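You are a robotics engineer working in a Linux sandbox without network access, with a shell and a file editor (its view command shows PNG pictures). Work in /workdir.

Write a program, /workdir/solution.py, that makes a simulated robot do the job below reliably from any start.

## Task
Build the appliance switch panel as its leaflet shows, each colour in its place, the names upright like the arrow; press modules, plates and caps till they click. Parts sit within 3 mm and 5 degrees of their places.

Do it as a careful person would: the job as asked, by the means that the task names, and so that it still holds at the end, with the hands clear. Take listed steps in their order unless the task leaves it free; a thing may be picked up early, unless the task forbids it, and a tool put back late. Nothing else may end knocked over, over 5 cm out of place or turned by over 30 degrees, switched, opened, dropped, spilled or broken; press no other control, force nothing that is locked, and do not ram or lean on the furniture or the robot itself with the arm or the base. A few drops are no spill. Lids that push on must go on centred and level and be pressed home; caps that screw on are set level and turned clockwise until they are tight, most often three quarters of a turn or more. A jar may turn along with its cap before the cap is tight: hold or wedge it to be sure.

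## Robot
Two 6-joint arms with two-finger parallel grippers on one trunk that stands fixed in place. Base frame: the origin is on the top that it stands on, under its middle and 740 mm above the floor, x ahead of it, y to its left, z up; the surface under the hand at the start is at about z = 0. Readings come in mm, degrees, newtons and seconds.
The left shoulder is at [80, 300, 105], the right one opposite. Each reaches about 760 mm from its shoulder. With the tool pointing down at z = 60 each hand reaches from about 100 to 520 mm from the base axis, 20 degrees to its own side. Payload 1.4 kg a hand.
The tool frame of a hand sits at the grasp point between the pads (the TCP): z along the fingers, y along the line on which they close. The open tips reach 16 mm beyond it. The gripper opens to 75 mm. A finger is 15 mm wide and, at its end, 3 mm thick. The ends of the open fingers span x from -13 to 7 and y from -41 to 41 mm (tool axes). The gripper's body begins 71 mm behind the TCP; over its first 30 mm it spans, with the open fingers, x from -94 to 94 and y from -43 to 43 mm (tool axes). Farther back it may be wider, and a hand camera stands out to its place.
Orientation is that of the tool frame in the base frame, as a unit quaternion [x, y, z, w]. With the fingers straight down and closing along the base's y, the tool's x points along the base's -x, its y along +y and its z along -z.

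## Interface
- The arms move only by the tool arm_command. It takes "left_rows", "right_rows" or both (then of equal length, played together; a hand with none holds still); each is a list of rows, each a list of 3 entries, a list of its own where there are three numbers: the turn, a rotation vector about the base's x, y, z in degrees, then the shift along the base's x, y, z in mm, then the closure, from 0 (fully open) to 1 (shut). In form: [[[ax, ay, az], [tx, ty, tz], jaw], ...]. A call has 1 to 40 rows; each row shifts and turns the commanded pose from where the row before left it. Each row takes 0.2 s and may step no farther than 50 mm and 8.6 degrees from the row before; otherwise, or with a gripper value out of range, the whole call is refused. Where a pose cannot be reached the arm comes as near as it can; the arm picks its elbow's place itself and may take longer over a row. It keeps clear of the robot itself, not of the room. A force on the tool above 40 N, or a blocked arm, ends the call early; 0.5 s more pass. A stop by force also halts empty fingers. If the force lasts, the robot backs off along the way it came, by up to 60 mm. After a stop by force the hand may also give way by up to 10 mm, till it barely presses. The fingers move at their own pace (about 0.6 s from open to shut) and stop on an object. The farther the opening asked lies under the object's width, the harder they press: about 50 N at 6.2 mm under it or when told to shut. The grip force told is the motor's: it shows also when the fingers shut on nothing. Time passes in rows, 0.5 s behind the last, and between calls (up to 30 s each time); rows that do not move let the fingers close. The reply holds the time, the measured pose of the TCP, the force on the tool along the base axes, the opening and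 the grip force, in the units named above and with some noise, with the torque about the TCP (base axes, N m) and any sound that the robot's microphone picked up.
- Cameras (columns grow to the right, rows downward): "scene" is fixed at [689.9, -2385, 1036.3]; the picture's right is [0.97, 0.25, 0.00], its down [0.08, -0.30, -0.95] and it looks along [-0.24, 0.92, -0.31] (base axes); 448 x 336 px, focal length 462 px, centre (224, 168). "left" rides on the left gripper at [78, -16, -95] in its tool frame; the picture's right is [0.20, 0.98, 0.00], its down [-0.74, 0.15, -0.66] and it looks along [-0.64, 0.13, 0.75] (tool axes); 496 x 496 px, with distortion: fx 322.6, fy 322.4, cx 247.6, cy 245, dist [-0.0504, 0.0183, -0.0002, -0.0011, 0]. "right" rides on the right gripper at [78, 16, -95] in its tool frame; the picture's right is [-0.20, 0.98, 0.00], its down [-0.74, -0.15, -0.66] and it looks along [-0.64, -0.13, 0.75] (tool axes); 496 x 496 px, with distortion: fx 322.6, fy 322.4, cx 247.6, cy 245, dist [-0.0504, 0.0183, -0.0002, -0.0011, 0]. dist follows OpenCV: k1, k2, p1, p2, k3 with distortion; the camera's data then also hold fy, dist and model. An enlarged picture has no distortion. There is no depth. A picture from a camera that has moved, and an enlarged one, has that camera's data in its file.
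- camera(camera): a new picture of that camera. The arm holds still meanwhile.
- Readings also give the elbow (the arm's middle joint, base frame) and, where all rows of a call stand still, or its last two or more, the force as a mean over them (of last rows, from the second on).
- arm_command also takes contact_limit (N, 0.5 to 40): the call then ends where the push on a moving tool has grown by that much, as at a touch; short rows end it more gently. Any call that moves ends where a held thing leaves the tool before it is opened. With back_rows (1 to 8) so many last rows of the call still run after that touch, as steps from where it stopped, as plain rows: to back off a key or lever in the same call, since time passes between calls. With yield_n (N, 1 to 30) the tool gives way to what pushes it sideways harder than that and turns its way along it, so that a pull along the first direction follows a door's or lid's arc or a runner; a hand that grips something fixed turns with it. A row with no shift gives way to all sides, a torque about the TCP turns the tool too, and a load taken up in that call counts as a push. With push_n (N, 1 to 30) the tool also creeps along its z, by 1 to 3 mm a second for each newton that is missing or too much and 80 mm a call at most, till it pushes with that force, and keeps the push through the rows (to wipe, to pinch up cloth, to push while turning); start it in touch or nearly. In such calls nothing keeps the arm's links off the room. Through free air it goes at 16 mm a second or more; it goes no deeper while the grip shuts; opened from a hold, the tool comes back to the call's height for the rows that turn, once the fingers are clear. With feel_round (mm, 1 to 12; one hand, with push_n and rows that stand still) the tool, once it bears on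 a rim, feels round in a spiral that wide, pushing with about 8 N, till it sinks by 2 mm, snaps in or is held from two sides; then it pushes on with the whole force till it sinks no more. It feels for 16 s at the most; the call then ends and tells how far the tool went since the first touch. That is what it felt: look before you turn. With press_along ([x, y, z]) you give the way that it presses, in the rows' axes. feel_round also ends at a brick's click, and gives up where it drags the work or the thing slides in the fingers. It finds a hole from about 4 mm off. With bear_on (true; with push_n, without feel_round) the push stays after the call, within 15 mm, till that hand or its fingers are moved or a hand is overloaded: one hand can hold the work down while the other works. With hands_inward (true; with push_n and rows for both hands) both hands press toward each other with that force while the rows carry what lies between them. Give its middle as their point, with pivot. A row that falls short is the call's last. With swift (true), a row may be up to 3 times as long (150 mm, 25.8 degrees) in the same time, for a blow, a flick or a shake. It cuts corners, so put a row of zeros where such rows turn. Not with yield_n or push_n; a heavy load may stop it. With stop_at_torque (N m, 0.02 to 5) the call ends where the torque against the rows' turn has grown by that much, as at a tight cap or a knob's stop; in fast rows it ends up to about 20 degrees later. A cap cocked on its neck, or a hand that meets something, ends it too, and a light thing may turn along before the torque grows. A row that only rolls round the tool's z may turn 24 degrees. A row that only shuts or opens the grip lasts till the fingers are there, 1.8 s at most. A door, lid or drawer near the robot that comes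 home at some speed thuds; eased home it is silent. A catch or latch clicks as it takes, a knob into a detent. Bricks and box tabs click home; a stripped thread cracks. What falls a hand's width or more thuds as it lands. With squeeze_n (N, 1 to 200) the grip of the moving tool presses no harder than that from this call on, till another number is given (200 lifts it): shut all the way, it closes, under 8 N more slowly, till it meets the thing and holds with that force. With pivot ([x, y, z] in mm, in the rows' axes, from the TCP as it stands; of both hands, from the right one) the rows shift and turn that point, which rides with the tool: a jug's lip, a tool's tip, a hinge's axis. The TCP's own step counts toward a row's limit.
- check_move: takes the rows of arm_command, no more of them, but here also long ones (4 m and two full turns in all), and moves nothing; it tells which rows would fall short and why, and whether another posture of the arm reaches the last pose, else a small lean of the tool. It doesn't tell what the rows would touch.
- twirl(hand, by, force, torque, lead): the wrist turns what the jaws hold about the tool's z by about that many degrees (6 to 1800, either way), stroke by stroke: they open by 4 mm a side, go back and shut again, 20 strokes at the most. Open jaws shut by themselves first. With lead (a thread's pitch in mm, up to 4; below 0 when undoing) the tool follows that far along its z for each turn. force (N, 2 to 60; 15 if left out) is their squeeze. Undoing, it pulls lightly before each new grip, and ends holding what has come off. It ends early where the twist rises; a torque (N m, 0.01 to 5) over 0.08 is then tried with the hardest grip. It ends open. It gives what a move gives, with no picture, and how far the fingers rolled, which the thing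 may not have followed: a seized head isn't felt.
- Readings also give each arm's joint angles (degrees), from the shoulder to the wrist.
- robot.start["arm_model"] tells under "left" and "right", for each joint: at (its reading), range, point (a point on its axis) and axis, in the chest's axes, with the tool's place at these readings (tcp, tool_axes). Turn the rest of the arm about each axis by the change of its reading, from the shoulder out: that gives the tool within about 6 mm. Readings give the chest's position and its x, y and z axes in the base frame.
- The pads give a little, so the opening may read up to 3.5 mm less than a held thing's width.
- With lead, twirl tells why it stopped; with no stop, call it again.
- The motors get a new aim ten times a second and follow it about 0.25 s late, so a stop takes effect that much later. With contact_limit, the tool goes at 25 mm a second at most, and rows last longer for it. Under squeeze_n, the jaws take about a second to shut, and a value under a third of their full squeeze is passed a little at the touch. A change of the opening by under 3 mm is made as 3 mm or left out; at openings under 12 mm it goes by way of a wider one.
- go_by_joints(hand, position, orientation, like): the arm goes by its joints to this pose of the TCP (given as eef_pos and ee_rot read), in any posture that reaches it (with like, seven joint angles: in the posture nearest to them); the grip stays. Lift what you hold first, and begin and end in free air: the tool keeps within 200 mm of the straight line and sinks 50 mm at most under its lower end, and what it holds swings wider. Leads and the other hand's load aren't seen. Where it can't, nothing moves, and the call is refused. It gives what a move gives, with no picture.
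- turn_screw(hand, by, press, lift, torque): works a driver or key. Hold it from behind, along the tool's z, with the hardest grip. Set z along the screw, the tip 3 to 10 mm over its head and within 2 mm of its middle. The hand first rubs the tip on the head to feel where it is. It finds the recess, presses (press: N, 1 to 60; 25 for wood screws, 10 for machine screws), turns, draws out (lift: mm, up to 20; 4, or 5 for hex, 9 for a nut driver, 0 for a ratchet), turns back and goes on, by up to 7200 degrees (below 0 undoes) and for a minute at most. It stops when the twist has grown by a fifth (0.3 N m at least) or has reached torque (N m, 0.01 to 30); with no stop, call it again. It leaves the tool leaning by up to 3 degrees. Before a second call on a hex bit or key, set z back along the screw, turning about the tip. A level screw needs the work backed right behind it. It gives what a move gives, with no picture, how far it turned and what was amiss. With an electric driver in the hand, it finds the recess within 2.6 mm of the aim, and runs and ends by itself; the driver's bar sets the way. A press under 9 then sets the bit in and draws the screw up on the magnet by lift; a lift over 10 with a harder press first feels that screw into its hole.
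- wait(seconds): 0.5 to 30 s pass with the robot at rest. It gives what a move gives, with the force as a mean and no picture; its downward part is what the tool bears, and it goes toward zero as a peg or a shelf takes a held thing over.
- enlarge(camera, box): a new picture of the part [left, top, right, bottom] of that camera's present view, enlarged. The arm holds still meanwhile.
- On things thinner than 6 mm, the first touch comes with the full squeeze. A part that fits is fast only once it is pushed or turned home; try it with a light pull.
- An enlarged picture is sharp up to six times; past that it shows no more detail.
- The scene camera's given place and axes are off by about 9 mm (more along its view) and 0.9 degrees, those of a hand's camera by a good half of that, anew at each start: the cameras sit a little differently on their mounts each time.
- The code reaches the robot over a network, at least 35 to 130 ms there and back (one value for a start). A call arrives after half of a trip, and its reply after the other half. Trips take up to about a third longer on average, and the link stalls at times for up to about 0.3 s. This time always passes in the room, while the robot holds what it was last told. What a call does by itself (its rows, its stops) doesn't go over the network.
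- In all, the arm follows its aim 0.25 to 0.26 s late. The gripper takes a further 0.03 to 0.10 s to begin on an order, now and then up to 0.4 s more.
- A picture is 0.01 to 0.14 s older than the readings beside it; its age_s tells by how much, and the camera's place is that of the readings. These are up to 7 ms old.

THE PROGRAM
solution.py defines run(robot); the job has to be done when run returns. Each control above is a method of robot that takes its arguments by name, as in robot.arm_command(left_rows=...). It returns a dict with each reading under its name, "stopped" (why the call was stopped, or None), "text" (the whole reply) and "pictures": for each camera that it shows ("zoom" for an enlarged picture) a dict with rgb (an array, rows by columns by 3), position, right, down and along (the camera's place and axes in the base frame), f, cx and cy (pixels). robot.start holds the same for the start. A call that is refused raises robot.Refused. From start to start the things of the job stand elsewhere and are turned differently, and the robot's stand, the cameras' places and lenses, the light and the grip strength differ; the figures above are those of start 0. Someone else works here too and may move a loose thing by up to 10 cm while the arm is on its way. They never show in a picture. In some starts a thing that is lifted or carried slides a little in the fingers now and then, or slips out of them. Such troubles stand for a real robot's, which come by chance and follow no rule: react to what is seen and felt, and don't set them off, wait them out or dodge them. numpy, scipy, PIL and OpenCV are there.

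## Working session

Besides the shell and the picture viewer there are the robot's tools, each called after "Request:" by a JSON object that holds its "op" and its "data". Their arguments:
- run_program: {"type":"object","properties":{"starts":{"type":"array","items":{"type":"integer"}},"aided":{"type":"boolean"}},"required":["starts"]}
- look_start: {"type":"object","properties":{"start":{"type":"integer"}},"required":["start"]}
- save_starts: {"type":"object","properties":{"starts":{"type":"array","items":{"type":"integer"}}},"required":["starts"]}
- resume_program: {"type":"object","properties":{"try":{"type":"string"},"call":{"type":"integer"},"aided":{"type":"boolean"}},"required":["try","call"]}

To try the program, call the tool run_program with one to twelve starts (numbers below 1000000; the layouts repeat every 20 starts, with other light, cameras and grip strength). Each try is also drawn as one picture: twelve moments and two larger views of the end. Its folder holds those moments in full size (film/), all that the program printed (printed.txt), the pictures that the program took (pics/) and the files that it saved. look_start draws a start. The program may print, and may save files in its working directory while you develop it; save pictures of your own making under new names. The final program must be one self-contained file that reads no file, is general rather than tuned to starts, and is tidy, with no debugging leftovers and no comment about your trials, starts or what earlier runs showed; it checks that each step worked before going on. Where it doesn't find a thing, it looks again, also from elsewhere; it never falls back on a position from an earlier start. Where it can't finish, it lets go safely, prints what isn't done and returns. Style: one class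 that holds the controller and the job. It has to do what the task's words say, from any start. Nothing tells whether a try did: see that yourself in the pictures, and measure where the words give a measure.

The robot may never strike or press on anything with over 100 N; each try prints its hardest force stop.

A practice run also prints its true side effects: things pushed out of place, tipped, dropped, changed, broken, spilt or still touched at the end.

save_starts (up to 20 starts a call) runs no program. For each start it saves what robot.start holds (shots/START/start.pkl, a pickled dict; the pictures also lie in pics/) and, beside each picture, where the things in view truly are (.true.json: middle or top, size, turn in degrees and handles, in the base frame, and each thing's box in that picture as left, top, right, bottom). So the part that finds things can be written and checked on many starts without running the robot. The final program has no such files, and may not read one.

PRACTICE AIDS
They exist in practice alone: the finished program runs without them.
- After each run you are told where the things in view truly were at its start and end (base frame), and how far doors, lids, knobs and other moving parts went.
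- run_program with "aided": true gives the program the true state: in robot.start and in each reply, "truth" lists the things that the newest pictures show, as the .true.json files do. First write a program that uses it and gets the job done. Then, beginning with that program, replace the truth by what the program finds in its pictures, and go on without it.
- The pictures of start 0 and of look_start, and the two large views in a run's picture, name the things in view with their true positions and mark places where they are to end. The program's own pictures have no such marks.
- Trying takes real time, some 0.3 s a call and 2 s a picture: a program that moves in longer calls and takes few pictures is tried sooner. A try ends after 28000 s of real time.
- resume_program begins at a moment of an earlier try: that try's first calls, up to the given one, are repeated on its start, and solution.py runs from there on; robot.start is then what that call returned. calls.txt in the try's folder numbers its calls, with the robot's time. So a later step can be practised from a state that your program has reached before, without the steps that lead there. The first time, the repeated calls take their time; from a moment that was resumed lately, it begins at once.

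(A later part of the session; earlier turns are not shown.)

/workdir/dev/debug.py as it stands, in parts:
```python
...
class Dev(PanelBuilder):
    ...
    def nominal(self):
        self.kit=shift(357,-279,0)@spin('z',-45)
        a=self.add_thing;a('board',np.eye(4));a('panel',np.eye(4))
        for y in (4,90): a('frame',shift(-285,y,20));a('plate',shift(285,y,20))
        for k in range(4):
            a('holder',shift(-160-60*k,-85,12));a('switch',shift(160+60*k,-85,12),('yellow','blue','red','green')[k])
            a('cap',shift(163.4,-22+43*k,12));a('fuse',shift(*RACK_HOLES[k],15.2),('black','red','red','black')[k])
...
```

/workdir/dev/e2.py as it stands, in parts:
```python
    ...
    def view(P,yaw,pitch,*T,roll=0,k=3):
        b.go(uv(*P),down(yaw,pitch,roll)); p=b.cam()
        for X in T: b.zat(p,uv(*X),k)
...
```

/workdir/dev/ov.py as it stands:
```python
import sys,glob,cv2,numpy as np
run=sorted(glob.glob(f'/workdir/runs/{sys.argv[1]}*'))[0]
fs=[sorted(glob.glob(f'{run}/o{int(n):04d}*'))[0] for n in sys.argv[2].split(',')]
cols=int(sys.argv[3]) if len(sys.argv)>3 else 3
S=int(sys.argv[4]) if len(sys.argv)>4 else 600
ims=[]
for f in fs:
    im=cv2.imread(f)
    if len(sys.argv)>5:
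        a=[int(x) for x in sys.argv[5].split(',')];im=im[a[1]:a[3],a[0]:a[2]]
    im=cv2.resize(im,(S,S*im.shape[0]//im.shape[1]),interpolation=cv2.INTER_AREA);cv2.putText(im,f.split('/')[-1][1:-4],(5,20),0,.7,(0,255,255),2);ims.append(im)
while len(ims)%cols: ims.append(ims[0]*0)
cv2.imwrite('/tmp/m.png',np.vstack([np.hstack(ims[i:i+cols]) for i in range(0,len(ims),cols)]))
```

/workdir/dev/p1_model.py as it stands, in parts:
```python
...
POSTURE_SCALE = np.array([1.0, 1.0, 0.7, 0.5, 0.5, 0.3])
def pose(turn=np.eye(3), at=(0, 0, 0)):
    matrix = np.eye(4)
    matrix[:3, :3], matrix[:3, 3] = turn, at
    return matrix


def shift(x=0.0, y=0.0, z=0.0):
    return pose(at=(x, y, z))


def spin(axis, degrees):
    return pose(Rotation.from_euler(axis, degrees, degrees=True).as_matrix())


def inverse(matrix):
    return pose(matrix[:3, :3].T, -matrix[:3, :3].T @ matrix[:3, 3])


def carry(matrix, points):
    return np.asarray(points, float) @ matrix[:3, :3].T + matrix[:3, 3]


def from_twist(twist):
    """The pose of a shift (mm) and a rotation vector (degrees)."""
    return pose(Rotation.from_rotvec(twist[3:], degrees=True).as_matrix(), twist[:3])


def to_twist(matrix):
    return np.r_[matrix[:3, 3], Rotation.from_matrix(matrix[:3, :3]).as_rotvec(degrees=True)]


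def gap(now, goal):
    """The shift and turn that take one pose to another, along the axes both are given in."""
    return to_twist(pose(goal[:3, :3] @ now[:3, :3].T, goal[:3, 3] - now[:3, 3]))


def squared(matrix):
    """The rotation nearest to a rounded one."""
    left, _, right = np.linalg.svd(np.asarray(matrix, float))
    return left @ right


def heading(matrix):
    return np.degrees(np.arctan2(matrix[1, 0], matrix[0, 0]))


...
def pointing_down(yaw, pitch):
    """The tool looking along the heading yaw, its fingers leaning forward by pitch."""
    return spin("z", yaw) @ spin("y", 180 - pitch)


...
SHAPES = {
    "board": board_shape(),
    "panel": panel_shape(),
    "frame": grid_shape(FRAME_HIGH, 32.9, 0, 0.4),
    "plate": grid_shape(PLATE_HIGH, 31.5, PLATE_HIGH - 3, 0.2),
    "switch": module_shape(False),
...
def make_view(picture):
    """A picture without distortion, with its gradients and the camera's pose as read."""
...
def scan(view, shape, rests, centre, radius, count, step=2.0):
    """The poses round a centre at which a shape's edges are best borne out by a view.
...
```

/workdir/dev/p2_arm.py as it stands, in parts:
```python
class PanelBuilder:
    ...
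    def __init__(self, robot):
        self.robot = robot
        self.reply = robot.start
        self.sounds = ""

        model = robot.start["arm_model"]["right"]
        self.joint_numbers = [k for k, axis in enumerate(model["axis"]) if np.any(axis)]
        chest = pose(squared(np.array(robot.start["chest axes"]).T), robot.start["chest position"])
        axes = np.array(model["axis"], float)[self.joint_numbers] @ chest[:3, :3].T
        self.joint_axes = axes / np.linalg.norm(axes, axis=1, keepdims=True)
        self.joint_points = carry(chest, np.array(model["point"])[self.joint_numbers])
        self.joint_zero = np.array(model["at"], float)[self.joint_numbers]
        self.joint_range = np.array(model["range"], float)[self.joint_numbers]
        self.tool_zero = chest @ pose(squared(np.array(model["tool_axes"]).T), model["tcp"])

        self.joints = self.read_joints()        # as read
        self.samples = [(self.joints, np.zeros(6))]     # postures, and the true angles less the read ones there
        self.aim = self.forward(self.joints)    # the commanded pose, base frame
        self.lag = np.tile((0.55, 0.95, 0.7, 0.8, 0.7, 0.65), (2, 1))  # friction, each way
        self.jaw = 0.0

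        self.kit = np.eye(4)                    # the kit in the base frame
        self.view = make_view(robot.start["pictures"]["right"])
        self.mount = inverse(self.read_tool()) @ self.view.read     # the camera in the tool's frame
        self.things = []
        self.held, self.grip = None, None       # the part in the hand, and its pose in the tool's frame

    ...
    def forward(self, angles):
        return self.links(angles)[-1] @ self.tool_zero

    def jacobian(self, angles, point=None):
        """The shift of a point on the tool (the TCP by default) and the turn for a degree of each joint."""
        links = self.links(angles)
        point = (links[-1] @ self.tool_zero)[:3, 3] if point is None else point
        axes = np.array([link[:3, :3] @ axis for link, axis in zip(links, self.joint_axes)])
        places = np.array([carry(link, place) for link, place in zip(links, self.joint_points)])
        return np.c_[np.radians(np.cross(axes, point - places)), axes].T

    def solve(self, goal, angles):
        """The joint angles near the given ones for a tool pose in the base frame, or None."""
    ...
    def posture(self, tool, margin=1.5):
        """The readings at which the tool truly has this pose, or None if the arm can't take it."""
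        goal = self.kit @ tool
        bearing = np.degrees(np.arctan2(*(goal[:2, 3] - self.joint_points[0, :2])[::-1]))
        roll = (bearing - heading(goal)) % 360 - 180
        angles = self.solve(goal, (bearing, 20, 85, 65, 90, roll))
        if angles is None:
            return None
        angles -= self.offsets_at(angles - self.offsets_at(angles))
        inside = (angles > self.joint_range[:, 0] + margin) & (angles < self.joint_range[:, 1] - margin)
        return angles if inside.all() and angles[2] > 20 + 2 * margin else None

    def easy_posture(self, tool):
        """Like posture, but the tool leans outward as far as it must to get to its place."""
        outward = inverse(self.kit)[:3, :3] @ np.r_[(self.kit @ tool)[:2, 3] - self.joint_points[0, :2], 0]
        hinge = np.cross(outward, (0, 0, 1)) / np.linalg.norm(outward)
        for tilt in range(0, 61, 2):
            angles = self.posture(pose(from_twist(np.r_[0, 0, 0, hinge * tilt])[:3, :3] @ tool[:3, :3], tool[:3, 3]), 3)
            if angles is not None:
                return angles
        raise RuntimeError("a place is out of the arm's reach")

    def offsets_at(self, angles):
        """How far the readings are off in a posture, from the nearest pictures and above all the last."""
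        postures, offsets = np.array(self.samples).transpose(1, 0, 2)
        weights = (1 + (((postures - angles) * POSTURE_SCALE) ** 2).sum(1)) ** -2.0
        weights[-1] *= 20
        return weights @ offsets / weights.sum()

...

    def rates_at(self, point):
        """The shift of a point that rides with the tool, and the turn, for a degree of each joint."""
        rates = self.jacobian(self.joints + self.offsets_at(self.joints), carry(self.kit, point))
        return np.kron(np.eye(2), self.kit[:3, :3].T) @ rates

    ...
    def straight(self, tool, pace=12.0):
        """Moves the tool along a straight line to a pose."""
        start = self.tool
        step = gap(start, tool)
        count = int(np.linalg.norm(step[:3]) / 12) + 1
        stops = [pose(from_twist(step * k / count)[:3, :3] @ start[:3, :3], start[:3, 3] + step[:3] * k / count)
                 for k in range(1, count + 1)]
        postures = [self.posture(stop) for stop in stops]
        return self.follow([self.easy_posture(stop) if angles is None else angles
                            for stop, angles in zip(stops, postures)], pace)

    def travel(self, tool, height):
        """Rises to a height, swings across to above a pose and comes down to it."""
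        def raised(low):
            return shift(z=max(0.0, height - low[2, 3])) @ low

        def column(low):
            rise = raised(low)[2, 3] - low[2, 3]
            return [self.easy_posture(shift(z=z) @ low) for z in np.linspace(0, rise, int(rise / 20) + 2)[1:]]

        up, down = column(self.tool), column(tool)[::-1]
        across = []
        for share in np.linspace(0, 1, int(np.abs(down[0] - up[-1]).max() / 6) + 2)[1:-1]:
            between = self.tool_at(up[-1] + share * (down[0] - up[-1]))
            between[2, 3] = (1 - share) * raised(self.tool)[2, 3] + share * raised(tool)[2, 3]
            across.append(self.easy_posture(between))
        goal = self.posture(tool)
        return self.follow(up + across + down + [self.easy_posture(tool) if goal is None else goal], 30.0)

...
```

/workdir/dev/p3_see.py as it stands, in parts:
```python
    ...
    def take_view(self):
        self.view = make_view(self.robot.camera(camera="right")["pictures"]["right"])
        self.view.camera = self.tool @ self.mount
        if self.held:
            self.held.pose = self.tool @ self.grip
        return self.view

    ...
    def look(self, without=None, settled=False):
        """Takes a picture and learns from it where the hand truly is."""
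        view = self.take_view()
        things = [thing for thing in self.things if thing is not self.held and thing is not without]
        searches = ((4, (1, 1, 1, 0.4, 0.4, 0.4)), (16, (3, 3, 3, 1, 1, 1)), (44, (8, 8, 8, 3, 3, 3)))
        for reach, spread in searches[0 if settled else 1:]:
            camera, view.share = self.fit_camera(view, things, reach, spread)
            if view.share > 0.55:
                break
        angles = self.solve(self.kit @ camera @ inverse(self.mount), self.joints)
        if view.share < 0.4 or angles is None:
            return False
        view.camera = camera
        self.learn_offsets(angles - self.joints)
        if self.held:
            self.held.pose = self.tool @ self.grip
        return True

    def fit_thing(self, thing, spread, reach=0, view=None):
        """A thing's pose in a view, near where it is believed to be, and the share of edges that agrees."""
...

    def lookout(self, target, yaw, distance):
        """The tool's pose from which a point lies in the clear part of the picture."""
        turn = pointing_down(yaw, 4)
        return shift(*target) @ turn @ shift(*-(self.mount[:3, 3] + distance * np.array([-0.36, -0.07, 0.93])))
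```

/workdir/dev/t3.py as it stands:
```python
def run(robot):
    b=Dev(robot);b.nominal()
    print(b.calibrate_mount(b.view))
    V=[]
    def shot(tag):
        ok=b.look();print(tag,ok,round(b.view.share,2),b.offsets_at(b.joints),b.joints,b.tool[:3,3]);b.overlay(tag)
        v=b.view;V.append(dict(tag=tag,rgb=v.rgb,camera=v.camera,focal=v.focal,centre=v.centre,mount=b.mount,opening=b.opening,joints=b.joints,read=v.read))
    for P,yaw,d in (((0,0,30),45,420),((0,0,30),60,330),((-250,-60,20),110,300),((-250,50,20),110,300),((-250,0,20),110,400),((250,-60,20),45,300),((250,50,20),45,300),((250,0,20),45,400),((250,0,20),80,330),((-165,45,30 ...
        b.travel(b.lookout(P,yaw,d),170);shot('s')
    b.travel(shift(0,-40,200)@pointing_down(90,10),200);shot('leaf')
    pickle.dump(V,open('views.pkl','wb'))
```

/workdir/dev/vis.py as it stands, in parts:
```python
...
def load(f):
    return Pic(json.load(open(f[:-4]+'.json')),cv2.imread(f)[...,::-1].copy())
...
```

Request:
{"op": "run_program", "data": {"starts": [21,26,32]}}

```text
start 21: the program ran to its end; ended at 47 s after 22 calls; force stops 0; side effects: none; picture: runs/012_start21/film.png
truly, at the start (base frame, mm): grid frame middle [219.0, -14.0, 24.0], turned -45.0 degrees; grid frame middle [158.0, -75.0, 24.0], turned -45.0 degrees; front plate middle [622.0, -417.0, 26.0], turned -45.0 degrees; front plate middle [561.0, -478.0, 26.0], turned -45.0 degrees; red switch module middle [495.0, -537.0, 31.0], turned -45.0 degrees; fuse holder middle [184.0, -226.0, 31.0], turned -45.0 degrees; fuse cap middle [457.0, -410.0, 20.0], turned -45.0 degrees; yellow switch module middle [410.0, -453.0, 31.0], turned -45.0 degrees; fuse holder middle [141.0, -184.0, 31.0], turned -45.0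 degrees; fuse cap middle [487.0, -380.0, 20.0], turned -45.0 degrees; green switch module middle [537.0, -580.0, 31.0], turned -45.0 degrees; fuse holder middle [99.0, -141.0, 31.0], turned -45.0 degrees; blue switch module middle [453.0, -495.0, 31.0], turned -45.0 degrees; tiled switch panel middle [357.0, -279.0, 42.0], turned -45.0 degrees; switch kit board middle [357.0, -279.0, 13.0], turned -45.0 degrees; switch panel leaflet middle [542.0, -88.0, 133.0], turned -46.0 degrees
truly, at the end (base frame, mm): grid frame middle [219.0, -14.0, 24.0], turned -45.0 degrees; grid frame middle [158.0, -75.0, 24.0], turned -45.0 degrees; red three amp fuse middle [260.0, -144.0, 28.0], turned -45.0 degrees; black five amp fuse middle [234.0, -169.0, 28.0], turned -45.0 degrees; red three amp fuse middle [285.0, -118.0, 28.0], turned -45.0 degrees; black five amp fuse middle [310.0, -93.0, 28.0], turned -45.0 degrees; front plate middle [622.0, -417.0, 26.0], turned -45.0 degrees; front plate middle [561.0, -478.0, 26.0], turned -45.0 degrees; red switch module middle [495.0, -537.0, 31.0], turned -45.0 degrees; fuse holder middle [184.0, -226.0, 31.0], turned -45.0 degrees; fuse cap middle [457.0, -410.0, 20.0], turned -45.0 degrees; yellow switch module middle [410.0, -453.0, 31.0], turned -45.0 degrees; fuse holder middle [141.0, -184.0, 31.0], turned -45.0 degrees; fuse cap middle [487.0, -380.0, 20.0], turned -45.0 degrees; green switch module middle [537.0, -580.0, 31.0], turned -45.0 degrees; fuse holder middle [99.0, -141.0, 31.0], turned -45.0 degrees
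True
s True 0.8 [ 1.33 -0.55  0.08  0.16  2.39 -0.46] [  4.96 -21.5   78.9   84.51  88.7    4.91] [-64.96 -62.06 317.93]
s True 0.84 [ 1.13 -0.48  0.25 -0.02  2.2  -0.55] [  2.01  -6.26  83.88  84.77  87.58 -10.99] [-23.73 -45.75 237.14]
s True 0.8 [ 3.44  0.47  0.15 -0.71  3.79  1.41] [ 60.69 -33.95 109.64  83.75  87.13  -2.61] [-238.15  -89.66  201.02]
s True 0.87 [ 2.4   0.3   0.09 -0.54  3.39  0.37] [ 51.93  -4.39  90.95  83.8   85.99 -11.03] [-227.86   13.92  196.89]
s True 0.86 [ 3.67 -0.35  0.18 -0.56  4.27  0.7 ] [ 56.51 -38.14  93.68  84.16  87.36  -7.47] [-224.2   -79.56  290.31]
s True 0.76 [ 0.53 -0.79  1.42 -0.57  1.79 -0.8 ] [-27.58  32.37  45.49  80.33  86.09 -25.3 ] [ 226.56 -102.07  199.12]
s True 0.76 [ 0.6  -0.97  1.68 -0.63  1.62 -0.98] [-14.3   42.89  27.7   80.61  87.29 -13.27] [225.35  21.92 205.36]
s True 0.81 [ 0.47 -0.66  0.95 -0.22  1.38 -0.98] [-19.79  23.15  41.02  79.64  87.7  -18.47] [192.63 -51.7  289.85]
s True 0.8 [ 0.75 -0.97  1.8  -0.81  1.87 -0.75] [-19.84  35.85  35.53  82.17  87.17 -53.6 ] [242.24 -49.   226.34]
s True 0.84 [ 1.77  0.05  0.06 -0.45  3.02 -0.01] [ 37.41   7.33  97.64  72.34  85.3  -25.89] [-152.49   51.6   118.34]
leaf True 0.87 [ 1.18 -0.4   0.24 -0.13  2.35 -0.55] [ -0.63   1.06  85.49  84.61  81.5  -43.07] [  3.35 -40.11 199.62]

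start 26: the program ran to its end; ended at 48 s after 22 calls; force stops 0; side effects: none; picture: runs/012_start26/film.png
truly, at the start (base frame, mm): grid frame middle [219.0, -14.0, 24.0], turned -45.0 degrees; grid frame middle [158.0, -75.0, 24.0], turned -45.0 degrees; front plate middle [622.0, -417.0, 26.0], turned -45.0 degrees; front plate middle [561.0, -478.0, 26.0], turned -45.0 degrees; red switch module middle [495.0, -537.0, 31.0], turned -45.0 degrees; fuse holder middle [184.0, -226.0, 31.0], turned -45.0 degrees; fuse cap middle [457.0, -410.0, 20.0], turned -45.0 degrees; yellow switch module middle [410.0, -453.0, 31.0], turned -45.0 degrees; fuse holder middle [141.0, -184.0, 31.0], turned -45.0 degrees; fuse cap middle [487.0, -380.0, 20.0], turned -45.0 degrees; green switch module middle [537.0, -580.0, 31.0], turned -45.0 degrees; fuse holder middle [99.0, -141.0, 31.0], turned -45.0 degrees; fuse cap middle [518.0, -349.0, 20.0], turned -45.0 degrees; blue switch module middle [453.0, -495.0, 31.0], turned -45.0 degrees; fuse holder middle [57.0, -99.0, 31.0], turned -45.0 degrees; fuse cap middle [548.0, -319.0, 20.0], turned -45.0 degrees
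truly, at the end (base frame, mm): grid frame middle [219.0, -14.0, 24.0], turned -45.0 degrees; grid frame middle [158.0, -75.0, 24.0], turned -45.0 degrees; red three amp fuse middle [260.0, -144.0, 28.0], turned -45.0 degrees; black five amp fuse middle [234.0, -169.0, 28.0], turned -45.0 degrees; red three amp fuse middle [285.0, -118.0, 28.0], turned -45.0 degrees; black five amp fuse middle [310.0, -93.0, 28.0], turned -45.0 degrees; front plate middle [622.0, -417.0, 26.0], turned -45.0 degrees; front plate middle [561.0, -478.0, 26.0], turned -45.0 degrees; red switch module middle [495.0, -537.0, 31.0], turned -45.0 degrees; fuse holder middle [184.0, -226.0, 31.0], turned -45.0 degrees; fuse cap middle [457.0, -410.0, 20.0], turned -45.0 degrees; yellow switch module middle [410.0, -453.0, 31.0], turned -45.0 degrees; fuse holder middle [141.0, -184.0, 31.0], turned -45.0 degrees; fuse cap middle [487.0, -380.0, 20.0], turned -45.0 degrees; green switch module middle [537.0, -580.0, 31.0], turned -45.0 degrees; fuse holder middle [99.0, -141.0, 31.0], turned -45.0 degrees
True
s True 0.57 [ 1.04 -1.96  0.51 -1.63  0.79  1.7 ] [  6.18 -24.85  81.72  82.65  88.81   6.16] [-76.74 -60.17 324.84]
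s True 0.76 [-0.05 -2.75  1.73 -2.21 -0.35  0.85] [  3.07  -8.42  86.93  84.03  89.2  -12.4 ] [-30.84 -50.26 235.36]
s True 0.74 [ 7.55 -1.09  0.21 -2.01  3.25  7.78] [ 63.92 -36.59 110.37  84.55  90.04  -2.4 ] [-250.63 -101.34  206.48]
s True 0.78 [ 3.31 -2.    1.77 -3.01  1.38  4.  ] [ 48.98  -6.03  93.75  83.6   86.65 -16.11] [-221.25    6.67  192.75]
s True 0.55 [ 7.61 -2.    1.23 -3.26  4.54  6.81] [ 54.82 -40.47  95.35  83.55  88.68 -11.26] [-226.67  -81.87  292.74]
s True 0.67 [-1.25 -3.23  4.84 -4.36 -0.91  0.04] [-28.97  31.84  48.34  81.23  86.98 -28.7 ] [ 225.2  -123.73  192.21]
s True 0.72 [-0.93 -4.88  7.85 -5.51 -1.49  0.03] [-12.22  39.91  34.6   81.17  89.89 -14.09] [205.8   17.3  198.89]
s True 0.74 [-1.26 -3.83  5.39 -4.46 -1.56  0.05] [-17.93  24.05  40.28  82.61  91.17 -19.  ] [186.76 -54.62 288.47]
s True 0.77 [-0.9  -4.23  6.68 -5.25 -1.18  0.08] [-18.53  34.59  37.69  83.99  90.   -54.88] [232.91 -56.04 228.16]
s True 0.78 [ 1.95 -2.47  2.52 -3.35  0.62  2.75] [ 37.2    7.38  97.65  74.66  87.29 -28.84] [-154.37   43.01  119.21]
leaf True 0.81 [-0.13 -2.78  2.32 -2.66 -0.24  0.88] [  0.24   1.27  86.07  84.86  83.79 -44.8 ] [  3.09 -42.2  197.72]

start 32: the program ran to its end; ended at 47 s after 22 calls; force stops 0; side effects: none; picture: runs/012_start32/film.png
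truly, at the start (base frame, mm): grid frame middle [219.0, -14.0, 24.0], turned -45.0 degrees; grid frame middle [158.0, -75.0, 24.0], turned -45.0 degrees; front plate middle [622.0, -417.0, 26.0], turned -45.0 degrees; front plate middle [561.0, -478.0, 26.0], turned -45.0 degrees; red switch module middle [495.0, -537.0, 31.0], turned -45.0 degrees; fuse holder middle [184.0, -226.0, 31.0], turned -45.0 degrees; yellow switch module middle [410.0, -453.0, 31.0], turned -45.0 degrees; fuse holder middle [141.0, -184.0, 31.0], turned -45.0 degrees; green switch module middle [537.0, -580.0, 31.0], turned -45.0 degrees; fuse holder middle [99.0, -141.0, 31.0], turned -45.0 degrees; blue switch module middle [453.0, -495.0, 31.0], turned -45.0 degrees; fuse holder middle [57.0, -99.0, 31.0], turned -45.0 degrees; tiled switch panel middle [357.0, -279.0, 42.0], turned -45.0 degrees; switch kit board middle [357.0, -279.0, 13.0], turned -45.0 degrees
truly, at the end (base frame, mm): grid frame middle [219.0, -14.0, 24.0], turned -45.0 degrees; grid frame middle [158.0, -75.0, 24.0], turned -45.0 degrees; red three amp fuse middle [260.0, -144.0, 28.0], turned -45.0 degrees; black five amp fuse middle [234.0, -169.0, 28.0], turned -45.0 degrees; red three amp fuse middle [285.0, -118.0, 28.0], turned -45.0 degrees; black five amp fuse middle [310.0, -93.0, 28.0], turned -45.0 degrees; front plate middle [622.0, -417.0, 26.0], turned -45.0 degrees; front plate middle [561.0, -478.0, 26.0], turned -45.0 degrees; red switch module middle [495.0, -537.0, 31.0], turned -45.0 degrees; fuse holder middle [184.0, -226.0, 31.0], turned -45.0 degrees; fuse cap middle [457.0, -410.0, 20.0], turned -45.0 degrees; yellow switch module middle [410.0, -453.0, 31.0], turned -45.0 degrees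; fuse holder middle [141.0, -184.0, 31.0], turned -45.0 degrees; fuse cap middle [487.0, -380.0, 20.0], turned -45.0 degrees; green switch module middle [537.0, -580.0, 31.0], turned -45.0 degrees; fuse holder middle [99.0, -141.0, 31.0], turned -45.0 degrees
True
s True 0.71 [ 2.31 -1.16  0.72 -0.82  2.88 -1.14] [  6.84 -23.62  82.21  83.13  88.72   7.18] [-75.02 -58.6  311.79]
s True 0.77 [ 1.29 -1.27  0.92 -1.01  1.63 -1.85] [ 2.84 -7.44 86.49 83.87 87.24 -8.22] [-32.53 -43.59 231.09]
s True 0.71 [ 3.44  0.06  0.12 -1.4   2.76  0.15] [ 63.98 -34.61 110.73  84.4   87.72   2.06] [-248.05  -97.53  198.45]
s True 0.78 [ 2.1  -0.26  0.35 -1.38  2.11 -1.18] [53.93 -5.48 93.4  83.34 86.98 -7.27] [-236.45    6.92  191.88]
s True 0.79 [ 4.35 -0.96  0.57 -1.58  4.01  0.1 ] [ 57.97 -41.07  96.64  83.37  87.32  -4.3 ] [-230.66  -87.24  284.81]
s True 0.69 [ 0.48 -1.8   2.88 -1.9   1.48 -2.48] [-27.03  31.89  47.9   81.51  86.49 -23.04] [ 214.82 -101.84  191.29]
s True 0.74 [ 0.48 -2.2   3.73 -2.19  1.08 -2.64] [-13.07  41.47  31.58  82.39  87.87 -10.76] [206.38  21.62 196.67]
s True 0.75 [ 0.33 -1.29  1.86 -1.26  0.92 -2.68] [-18.77  24.05  40.5   82.55  88.18 -15.6 ] [183.19 -48.18 282.6 ]
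s True 0.77 [ 0.47 -1.8   3.01 -1.94  1.07 -2.58] [-19.65  34.17  38.4   83.25  87.39 -51.35] [230.56 -53.38 224.39]
s True 0.77 [ 1.53 -0.43  0.43 -1.29  1.88 -1.55] [ 38.88   5.63 100.88  71.85  86.57 -23.22] [-159.83   41.45  113.43]
leaf True 0.81 [ 1.1  -1.08  0.89 -1.01  1.5  -1.98] [ -0.69  -0.18  87.31  83.22  81.7  -41.7 ] [  1.9  -39.88 197.63]
```

```bash
cd /workdir/dev && cat > off.py <<'E'
import sys,pickle,glob,types
sys.path.insert(0,'/workdir')
exec(''.join(open('/workdir/dev/'+f).read() for f in ('p1_model.py','p2_arm.py','p3_see.py','p4_job.py','debug.py')))
def builder(st):
    r=types.SimpleNamespace(start=pickle.load(open(f'/workdir/shots/{st%20}/start.pkl','rb')))
    b=Dev(r);b.nominal();return b
def view_of(d):
    v=make_view(dict(rgb=d['rgb'],f=d['focal'][0],fy=d['focal'][1],cx=d['centre'][0]+.5,cy=d['centre'][1]+.5,right=d['read'][:3,0],down=d['read'][:3,1],along=d['read'][:3,2],position=d['read'][:3,3]))
    v.camera=d['camera'];return v
E
cat > f1.py <<'E'
from off import *
from scipy.optimize import least_squares
for st in (21,26,32):
    b=builder(st);V=pickle.load(open(f'../runs/012_start{st}/views.pkl','rb'))
    def res(x):
        return np.array([gap(inverse(b.kit@from_twist(x[6:12]))@b.forward(d['joints']+x[:6])@from_twist(x[12:18]),d['camera']@inverse(d['mount'])) for d in V])
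    for pm in (100,.3):
        r=least_squares(lambda x:np.r_[(res(x)*[1,1,1,3,3,3]).ravel(),x*np.r_[[.3]*6,[.02]*3,[.3]*3,[pm]*3,[3*pm]*3]],np.zeros(18))
        print(st,r.x,'\n  rms',res(r.x).std(0))
    print(res(r.x))
E
python3 f1.py; python3 ov.py 012_start26 2,4,6,8,10,12,14,16,20,22 4 480
```

```text
21 [ 0.44  0.79 -0.28  0.02  2.35 -1.01  3.66 -3.16 -2.96 -0.79  0.4  -0.33 -0.   -0.   -0.   -0.    0.    0.  ] 
  rms [0.69 0.51 0.71 0.18 0.23 0.16]
21 [ 0.55  0.73 -0.12 -0.3   2.65 -0.79  4.79 -2.88 -2.09 -0.83  0.38 -0.42 -0.3  -0.74 -0.91 -0.32  0.21 -0.03] 
  rms [0.69 0.4  0.62 0.17 0.18 0.15]
[[-0.82  0.25  0.51 -0.11  0.    0.02]
 [-0.52  0.19  0.5  -0.05  0.02 -0.05]
 [-0.45  0.62 -0.72 -0.06  0.02 -0.13]
 [-0.57 -0.02 -1.09 -0.03 -0.31  0.07]
 [ 1.8  -0.39  0.92  0.54  0.24  0.3 ]
 [-0.12 -0.57  0.33 -0.05  0.03 -0.23]
 [ 0.63 -0.57 -0.   -0.05  0.26  0.14]
 [-0.05  0.61 -0.07  0.07  0.23  0.23]
 [ 0.09  0.15 -0.59  0.11  0.09  0.04]
 [ 0.15 -0.28 -0.5   0.04 -0.25 -0.06]
 [-0.14  0.03  0.71  0.02 -0.09 -0.07]]
26 [ 0.    0.23  0.46 -3.33 -0.2   0.92  8.72  8.24 -4.07 -0.52  0.2   0.02  0.   -0.    0.   -0.    0.    0.  ] 
  rms [0.56 0.83 0.81 0.25 0.54 0.2 ]
26 [ 0.11  0.34  0.05 -3.08 -0.07  0.94  9.64  8.26 -5.08 -0.5   0.24 -0.07  0.89 -1.    2.12 -0.11 -0.    0.19] 
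  rms [0.52 0.79 0.83 0.26 0.51 0.2 ]
[[-0.11  1.21 -0.28 -0.39 -0.24 -0.24]
 [-0.09  0.48  1.23 -0.02 -0.1   0.07]
 [-0.64 -1.3   0.17  0.01  0.06 -0.11]
 [-1.02 -0.14 -0.62  0.05 -0.66 -0.01]
 [ 1.07  0.78 -1.99  0.76  1.24  0.06]
 [ 0.46 -0.53  0.52 -0.16  0.13 -0.16]
 [ 0.25 -1.34  0.32  0.02  0.68  0.45]
 [ 0.13 -0.42  0.05  0.06  0.23  0.23]
 [-0.04  0.36 -0.52  0.02  0.23  0.3 ]
 [-0.24  0.53  0.09  0.02 -0.53  0.08]
 [ 0.23  0.39  1.02 -0.09 -0.12 -0.08]]
32 [ 0.3   0.1  -0.11 -0.84  1.6  -2.7   6.24 -1.2  -0.56 -0.42 -0.01 -0.17 -0.   -0.   -0.   -0.    0.    0.  ] 
  rms [0.63 0.36 0.55 0.21 0.26 0.14]
32 [ 0.33  0.13 -0.14 -0.84  1.76 -2.38  6.45 -1.05 -0.37 -0.41  0.01 -0.21 -0.18 -0.22 -0.09 -0.18 -0.04 -0.25] 
  rms [0.66 0.38 0.5  0.22 0.25 0.14]
[[-0.86  0.35 -0.25 -0.13 -0.24 -0.19]
 [-0.78  0.32  0.65  0.09 -0.15  0.  ]
 [-0.55  0.28 -0.31 -0.07  0.02 -0.11]
 [-0.62 -0.15 -0.96  0.03 -0.18  0.05]
 [ 1.18 -0.56  0.52  0.64  0.36  0.17]
 [-0.17 -0.41  0.35 -0.26  0.07 -0.16]
 [ 0.1  -0.67  0.2  -0.12  0.42  0.17]
 [ 0.82  0.23  0.09  0.    0.38  0.21]
 [ 0.45  0.31 -0.36  0.07  0.26  0.13]
 [ 0.66 -0.09 -0.56  0.01 -0.25 -0.1 ]
 [-0.24  0.39  0.63  0.02 -0.07 -0.05]]
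```

View /tmp/m.png

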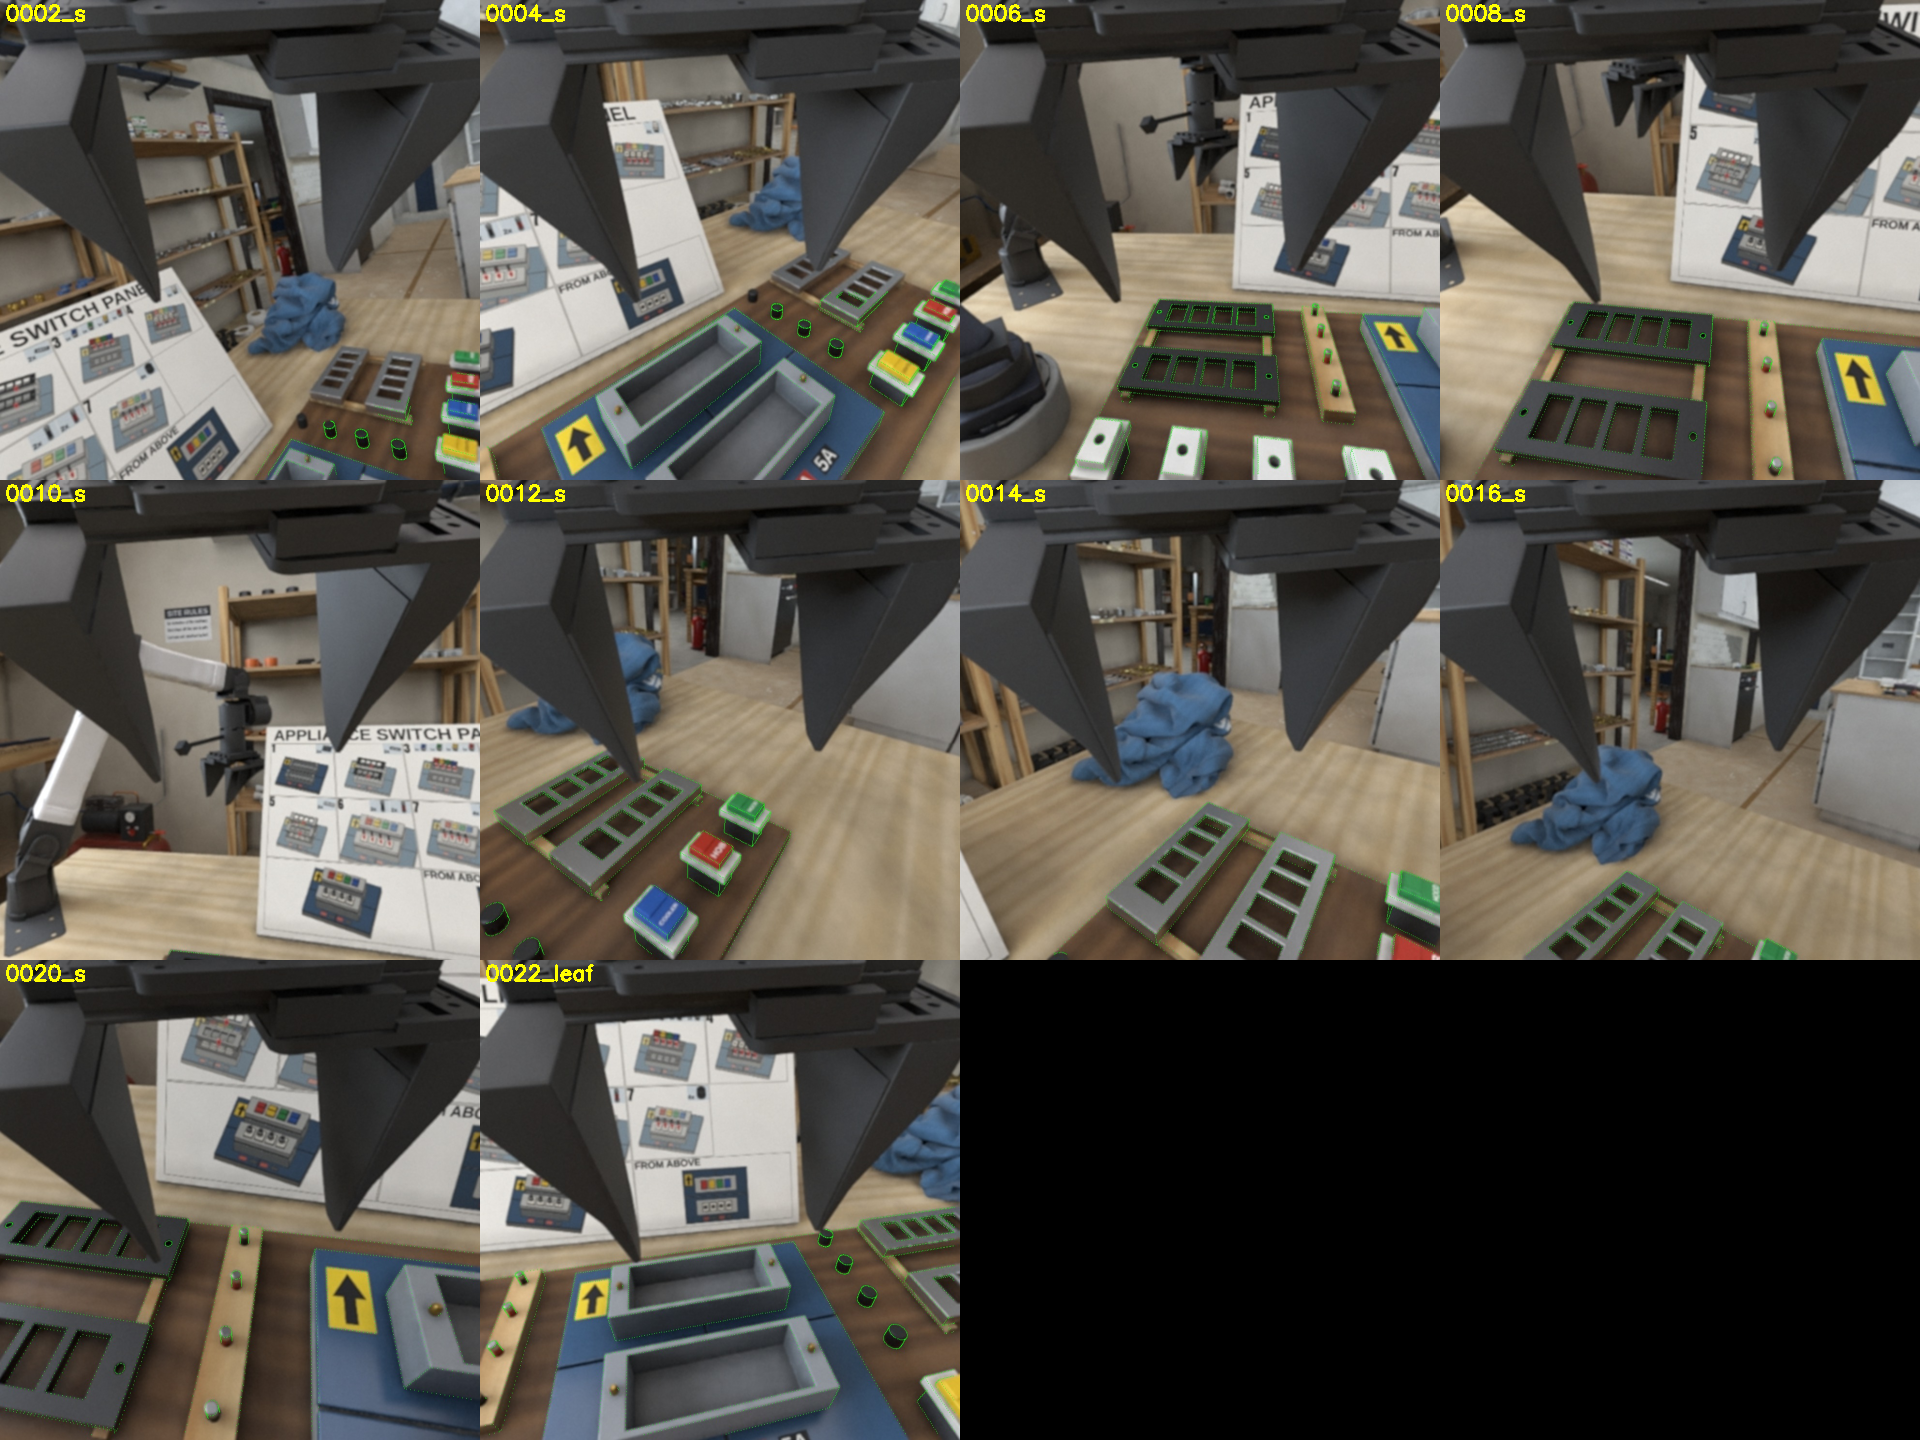

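```bash
cd /workdir/dev && python3 - <<'E'
s=open('p2_arm.py').read()
s=s.replace("""        self.samples = [(self.joints, np.zeros(6))]     # postures, and the true angles less the read ones there
""","""        self.bias = np.zeros(6)                 # true angles less the read ones, over all postures
        self.offsets = np.zeros(6)              # the same in the last picture
        self.sightings = []                     # postures, and the tool's pose as seen in them
""")
s=s.replace("""        angles -= self.offsets_at(angles - self.offsets_at(angles))
""","""        angles -= self.offsets
""")
a=s.index("    def offsets_at");b=s.index("    def rates_at")
s=s[:a]+'''    def learn(self, tool):
        """Takes in the tool's pose as seen. Each new posture refines the kit's place and the joints' bias."""
        if all(np.linalg.norm((angles - self.joints) * POSTURE_SCALE) > 8 for angles, _ in self.sightings):
            self.sightings.append((self.joints, tool))
            weights, priors = np.array([1, 1, 1, 3, 3, 3.0]), np.r_[0.7, 0.7, 0.7, 0.3, 0.3, 0.3, 0, 0, 0.05, 1, 1, 0]
            for _ in range(3):
                rates, errors = [np.diag(priors)], [-priors * np.r_[self.bias, to_twist(
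                    self.kit @ spin("z", -heading(self.kit)))]]
                for angles, seen in self.sightings:
                    kit_rates = np.eye(6)
                    kit_rates[:3, 3:] = np.radians(np.cross(np.eye(3), self.kit[:3, :3] @ seen[:3, 3])).T
                    rates.append(np.c_[self.jacobian(angles + self.bias), -kit_rates] * weights[:, None])
                    errors.append(gap(self.forward(angles + self.bias), self.kit @ seen) * weights)
                step = np.linalg.lstsq(np.vstack(rates), np.concatenate(errors), rcond=None)[0]
                self.bias, self.kit = self.bias + step[:6], moved(self.kit, step[6:])
        angles = self.solve(self.kit @ tool, self.joints + self.bias)
        self.offsets = self.bias if angles is None else angles - self.joints

    def tool_at(self, angles):
        return inverse(self.kit) @ self.forward(angles + self.offsets)

'''+s[b:]
s=s.replace("self.joints + self.offsets_at(self.joints)","self.joints + self.offsets")
s=s.replace("""        stops = [pose(from_twist(step * k / count)[:3, :3] @ start[:3, :3], start[:3, 3] + step[:3] * k / count)
                 for k in range(1, count + 1)]
""","""        stops = [moved(start, step * k / count) for k in range(1, count + 1)]
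""")
s=s.replace("pose(from_twist(np.r_[0, 0, 0, hinge * tilt])[:3, :3] @ tool[:3, :3], tool[:3, 3])","moved(tool, np.r_[0, 0, 0, hinge * tilt])")
s=s.replace("""        up, down = column(self.tool), column(tool)[::-1]
""","""        up, self.offsets = column(self.tool), self.bias
        down = column(tool)[::-1]
""")
open('p2_arm.py','w').write(s)
s=open('p3_see.py').read()
a=s.index("        angles = self.solve(self.kit @ camera");b=s.index("        if self.held:\n            self.held.pose = self.tool @ self.grip\n        return True")
s=s[:a]+"""        if view.share < 0.45:
            return False
        view.camera = camera
        self.learn(camera @ inverse(self.mount))
"""+s[b:]
a=s.index("    def lookout")
s=s[:a]+'''    def bearing(self, point):
        """The heading from the shoulder to a point."""
        away = np.subtract(point[:2], carry(inverse(self.kit), self.joint_points[0])[:2])
        return np.degrees(np.arctan2(away[1], away[0]))

    def lookout(self, target, distance, turn=0.0):
        """The tool's pose from which a point lies in the clear part of the picture."""
        aim = self.mount[:3, 3] + distance * np.array([-0.36, -0.07, 0.93])
        for pitch in range(0, 50, 2):
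            tool = shift(*target) @ pointing_down(self.bearing(target), pitch) @ spin("z", -turn) @ shift(*-aim)
            if self.posture(tool, 3) is not None:
                break
        return tool
'''
open('p3_see.py','w').write(s)
s=open('p1_model.py').read()
s=s.replace('''def squared(matrix):''','''def moved(matrix, step):
    """The pose that lies such a gap away."""
    return pose(from_twist(step)[:3, :3] @ matrix[:3, :3], matrix[:3, 3] + step[:3])


def squared(matrix):''')
open('p1_model.py','w').write(s)
E
sed -i 's/b.offsets_at(b.joints)/b.offsets/' t3.py
cat > f2.py <<'E'
from off import *
import time
for st in (21,26,32):
    b=builder(st);V=pickle.load(open(f'../runs/012_start{st}/views.pkl','rb'));nom=b.things[2:];b.things=b.things[:2]
    for d in V:
        b.joints=d['joints'];b.mount=d['mount'];pre=gap(b.tool_at(b.joints),d['camera']@inverse(b.mount));b.learn(d['camera']@inverse(b.mount));b.offsets=b.bias
        if st==26:print(pre,b.bias,to_twist(b.kit))
    for n,kind,z,c,r in ((2,'holder',12,(-250,-40),130),(2,'frame',20,(-250,0),130),(3,'frame',20,(-250,0),130),(5,'switch',12,(250,-40),130),(5,'plate',20,(250,0),130),(1,'cap',12,(200,0),130),(10,'cap',12,(200,0),130)):
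        v=view_of(V[n]);b.view=v;t=time.time()
        C=scan(v,SHAPES[kind],[shift(z=z)@spin('z',a) for a in range(0,180 if kind!='cap' else 1,4 if kind in('frame','plate') else 10)],c,r,6);t=time.time()-t
        out=[]
        for p,s in C:
            th=SimpleNamespace(shape=SHAPES[kind],pose=p);b.things.append(th)
            q,sh=b.fit_thing(th,(3,3,.3,.3,.3,5),4);b.things.pop()
            out.append(f'({q[0,3]:.0f},{q[1,3]:.0f},{heading(q):.0f}) {s:.2f} {sh:.2f}')
        print(st,n,kind,round(t,2),' | '.join(out))
E
python3 f2.py
```

```text
21 2 holder 0.47 (-280,-85,0) 0.56 0.67 | (-340,-85,0) 0.52 0.79 | (-220,-85,0) 0.51 0.81 | (-317,61,2) 0.50 0.51 | (-171,51,1) 0.49 0.40 | (-292,61,1) 0.49 0.50
21 2 frame 0.53 (-285,90,-0) 0.60 0.88 | (-285,4,-0) 0.58 0.86 | (-285,-5,-0) 0.50 0.50 | (-263,90,-0) 0.49 0.57 | (-285,90,-0) 0.49 0.88 | (-313,90,-0) 0.48 0.60
21 3 frame 0.56 (-285,90,0) 0.65 0.90 | (-285,4,0) 0.61 0.91 | (-265,90,0) 0.52 0.56 | (-313,90,0) 0.51 0.61 | (-313,4,0) 0.46 0.60 | (-305,90,0) 0.45 0.51
21 5 switch 0.51 (340,-85,0) 0.67 0.71 | (280,-85,0) 0.66 0.68 | (220,-85,-0) 0.53 0.75 | (317,-119,91) 0.48 0.38 | (276,-119,90) 0.48 0.42 | (298,-116,90) 0.48 0.36
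21 5 plate 0.59 (285,90,0) 0.66 0.81 | (285,4,0) 0.64 0.79 | (265,90,0) 0.51 0.55 | (264,4,0) 0.51 0.54 | (285,90,0) 0.49 0.80 | (285,90,0) 0.48 0.81
21 1 cap 0.26 (164,-22,0) 0.65 0.91 | (164,64,-0) 0.63 0.87 | (164,21,-0) 0.62 0.90 | (164,108,-0) 0.55 0.00 | (320,-90,0) 0.46 0.46 | (292,2,-0) 0.45 0.00
21 10 cap 0.27 (164,21,-0) 0.70 0.91 | (164,-22,0) 0.70 0.93 | (164,64,0) 0.67 0.89 | (164,108,-0) 0.64 0.83 | (154,-28,-0) 0.43 0.47 | (154,54,-0) 0.39 0.41
[-3.13  0.62  7.21  2.75 -1.46 -0.77] [ 0.   -0.38 -0.38 -2.09 -0.43  0.34] [ 363.95 -278.55    0.44   -0.14    0.15  -44.2 ]
[-0.92 -1.55 -0.08  0.17 -0.09  0.23] [-0.   -0.49  0.35 -2.73 -0.51  0.  ] [ 365.9  -278.45   -1.82   -0.25    0.13  -43.97]
[-3.2  -4.63 -0.16  0.   -0.06 -0.07] [ 0.    0.12  0.28 -3.33 -0.16  1.18] [ 370.19 -278.38   -2.84   -0.      0.29  -45.18]
[-0.63  0.37 -0.4   0.16 -0.65  0.05] [ 0.    0.35  0.09 -3.27  0.11  1.37] [ 370.09 -279.76   -2.94   -0.13    0.4   -45.46]
[ 1.59  2.02 -2.1   0.84  1.33  0.17] [-0.   -0.34  0.8  -3.74  0.24  1.49] [ 370.44 -281.09   -2.09   -0.04    0.02  -45.58]
[ 0.66 -3.86 -0.69  0.36  0.57 -0.06] [-0.   -0.12  0.75 -3.68 -0.07  1.13] [ 370.43 -279.29   -2.99   -0.17    0.14  -45.1 ]
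[-0.02 -1.73  0.08  0.17  0.89  0.59] [-0.   -0.07  0.83 -3.62 -0.24  0.93] [ 369.94 -279.01   -3.77   -0.28    0.19  -44.93]
[ 0.1  -0.4  -0.13  0.19  0.28  0.28] [ 0.   -0.04  0.85 -3.61 -0.29  0.89] [ 369.7  -279.02   -4.11   -0.34    0.23  -44.91]
[ 0.41  0.95 -0.3   0.01  0.25  0.3 ] [ 0.   -0.02  0.88 -3.62 -0.29  0.88] [ 369.57 -279.17   -4.36   -0.37    0.24  -44.94]
[ 0.11  1.54  0.18 -0.06 -0.78  0.08] [-0.    0.16  0.57 -3.41 -0.21  0.9 ] [ 369.14 -279.44   -4.05   -0.42    0.35  -44.97]
[ 0.61  0.42  1.25 -0.18 -0.14 -0.09] [-0.    0.22  0.44 -3.32 -0.21  0.92] [ 369.04 -279.31   -3.93   -0.4     0.38  -44.98]
26 2 holder 0.46 (-339,61,5) 0.53 0.32 | (-171,48,1) 0.51 0.38 | (-171,14,0) 0.50 0.42 | (-171,1,0) 0.49 0.46 | (-339,-8,7) 0.49 0.26 | (-171,36,0) 0.48 0.41
26 2 frame 0.53 (-285,90,0) 0.64 0.82 | (-285,4,-0) 0.61 0.81 | (-285,90,0) 0.53 0.82 | (-285,-5,-0) 0.53 0.45 | (-257,90,0) 0.51 0.60 | (-313,90,-0) 0.51 0.54
26 3 frame 0.49 (-285,90,0) 0.69 0.84 | (-285,4,-0) 0.64 0.81 | (-265,90,0) 0.52 0.54 | (-313,90,0) 0.51 0.55 | (-313,4,-0) 0.49 0.54 | (-285,80,180) 0.47 0.49
26 5 switch 0.48 (280,-85,0) 0.62 0.56 | (340,-85,0) 0.62 0.63 | (220,-85,0) 0.60 0.70 | (317,-121,89) 0.46 0.31 | (297,-121,90) 0.42 0.27 | (280,74,90) 0.41 0.28
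26 5 plate 0.57 (285,4,0) 0.68 0.77 | (285,90,0) 0.61 0.79 | (285,13,-2) 0.52 0.49 | (265,4,0) 0.52 0.54 | (257,90,0) 0.51 0.62 | (313,4,0) 0.50 0.52
26 1 cap 0.25 (164,-22,-0) 0.65 0.83 | (163,21,0) 0.61 0.81 | (163,64,0) 0.60 0.78 | (164,108,0) 0.54 0.00 | (321,-89,0) 0.48 0.46 | (255,-89,-0) 0.45 0.38
26 10 cap 0.25 (163,21,0) 0.69 0.86 | (163,64,-0) 0.64 0.80 | (163,-22,-0) 0.64 0.86 | (164,107,-0) 0.58 0.75 | (163,21,0) 0.41 0.80 | (155,95,-0) 0.41 0.40
32 2 holder 0.45 (-280,-85,0) 0.59 0.65 | (-340,-85,0) 0.55 0.67 | (-220,-85,0) 0.53 0.56 | (-170,51,0) 0.51 0.39 | (-318,62,2) 0.51 0.45 | (-318,-16,-0) 0.48 0.35
32 2 frame 0.47 (-285,90,-0) 0.62 0.82 | (-285,4,-0) 0.60 0.81 | (-285,90,180) 0.51 0.80 | (-258,90,0) 0.50 0.61 | (-285,-5,180) 0.49 0.51 | (-313,90,-0) 0.49 0.54
32 3 frame 0.46 (-285,90,0) 0.64 0.83 | (-285,4,-0) 0.63 0.85 | (-264,90,0) 0.53 0.57 | (-313,90,0) 0.51 0.58 | (-313,4,0) 0.49 0.56 | (-265,4,0) 0.47 0.52
32 5 switch 0.44 (220,-85,0) 0.62 0.67 | (280,-85,1) 0.61 0.57 | (340,-85,0) 0.61 0.65 | (318,-120,91) 0.48 0.32 | (272,-120,88) 0.46 0.36 | (289,-120,89) 0.45 0.35
32 5 plate 0.59 (285,4,0) 0.66 0.75 | (285,90,0) 0.53 0.80 | (257,4,0) 0.51 0.55 | (265,4,0) 0.49 0.51 | (285,4,-180) 0.48 0.75 | (313,4,0) 0.47 0.51
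32 1 cap 0.25 (164,64,-0) 0.61 0.80 | (163,-22,0) 0.57 0.82 | (164,21,0) 0.56 0.77 | (164,106,0) 0.51 0.00 | (320,-90,0) 0.48 0.45 | (253,-90,-0) 0.43 0.39
32 10 cap 0.25 (163,21,-0) 0.64 0.87 | (163,64,-0) 0.64 0.81 | (164,108,0) 0.63 0.70 | (164,-22,0) 0.62 0.88 | (154,14,0) 0.42 0.43 | (154,-28,0) 0.41 0.45
```

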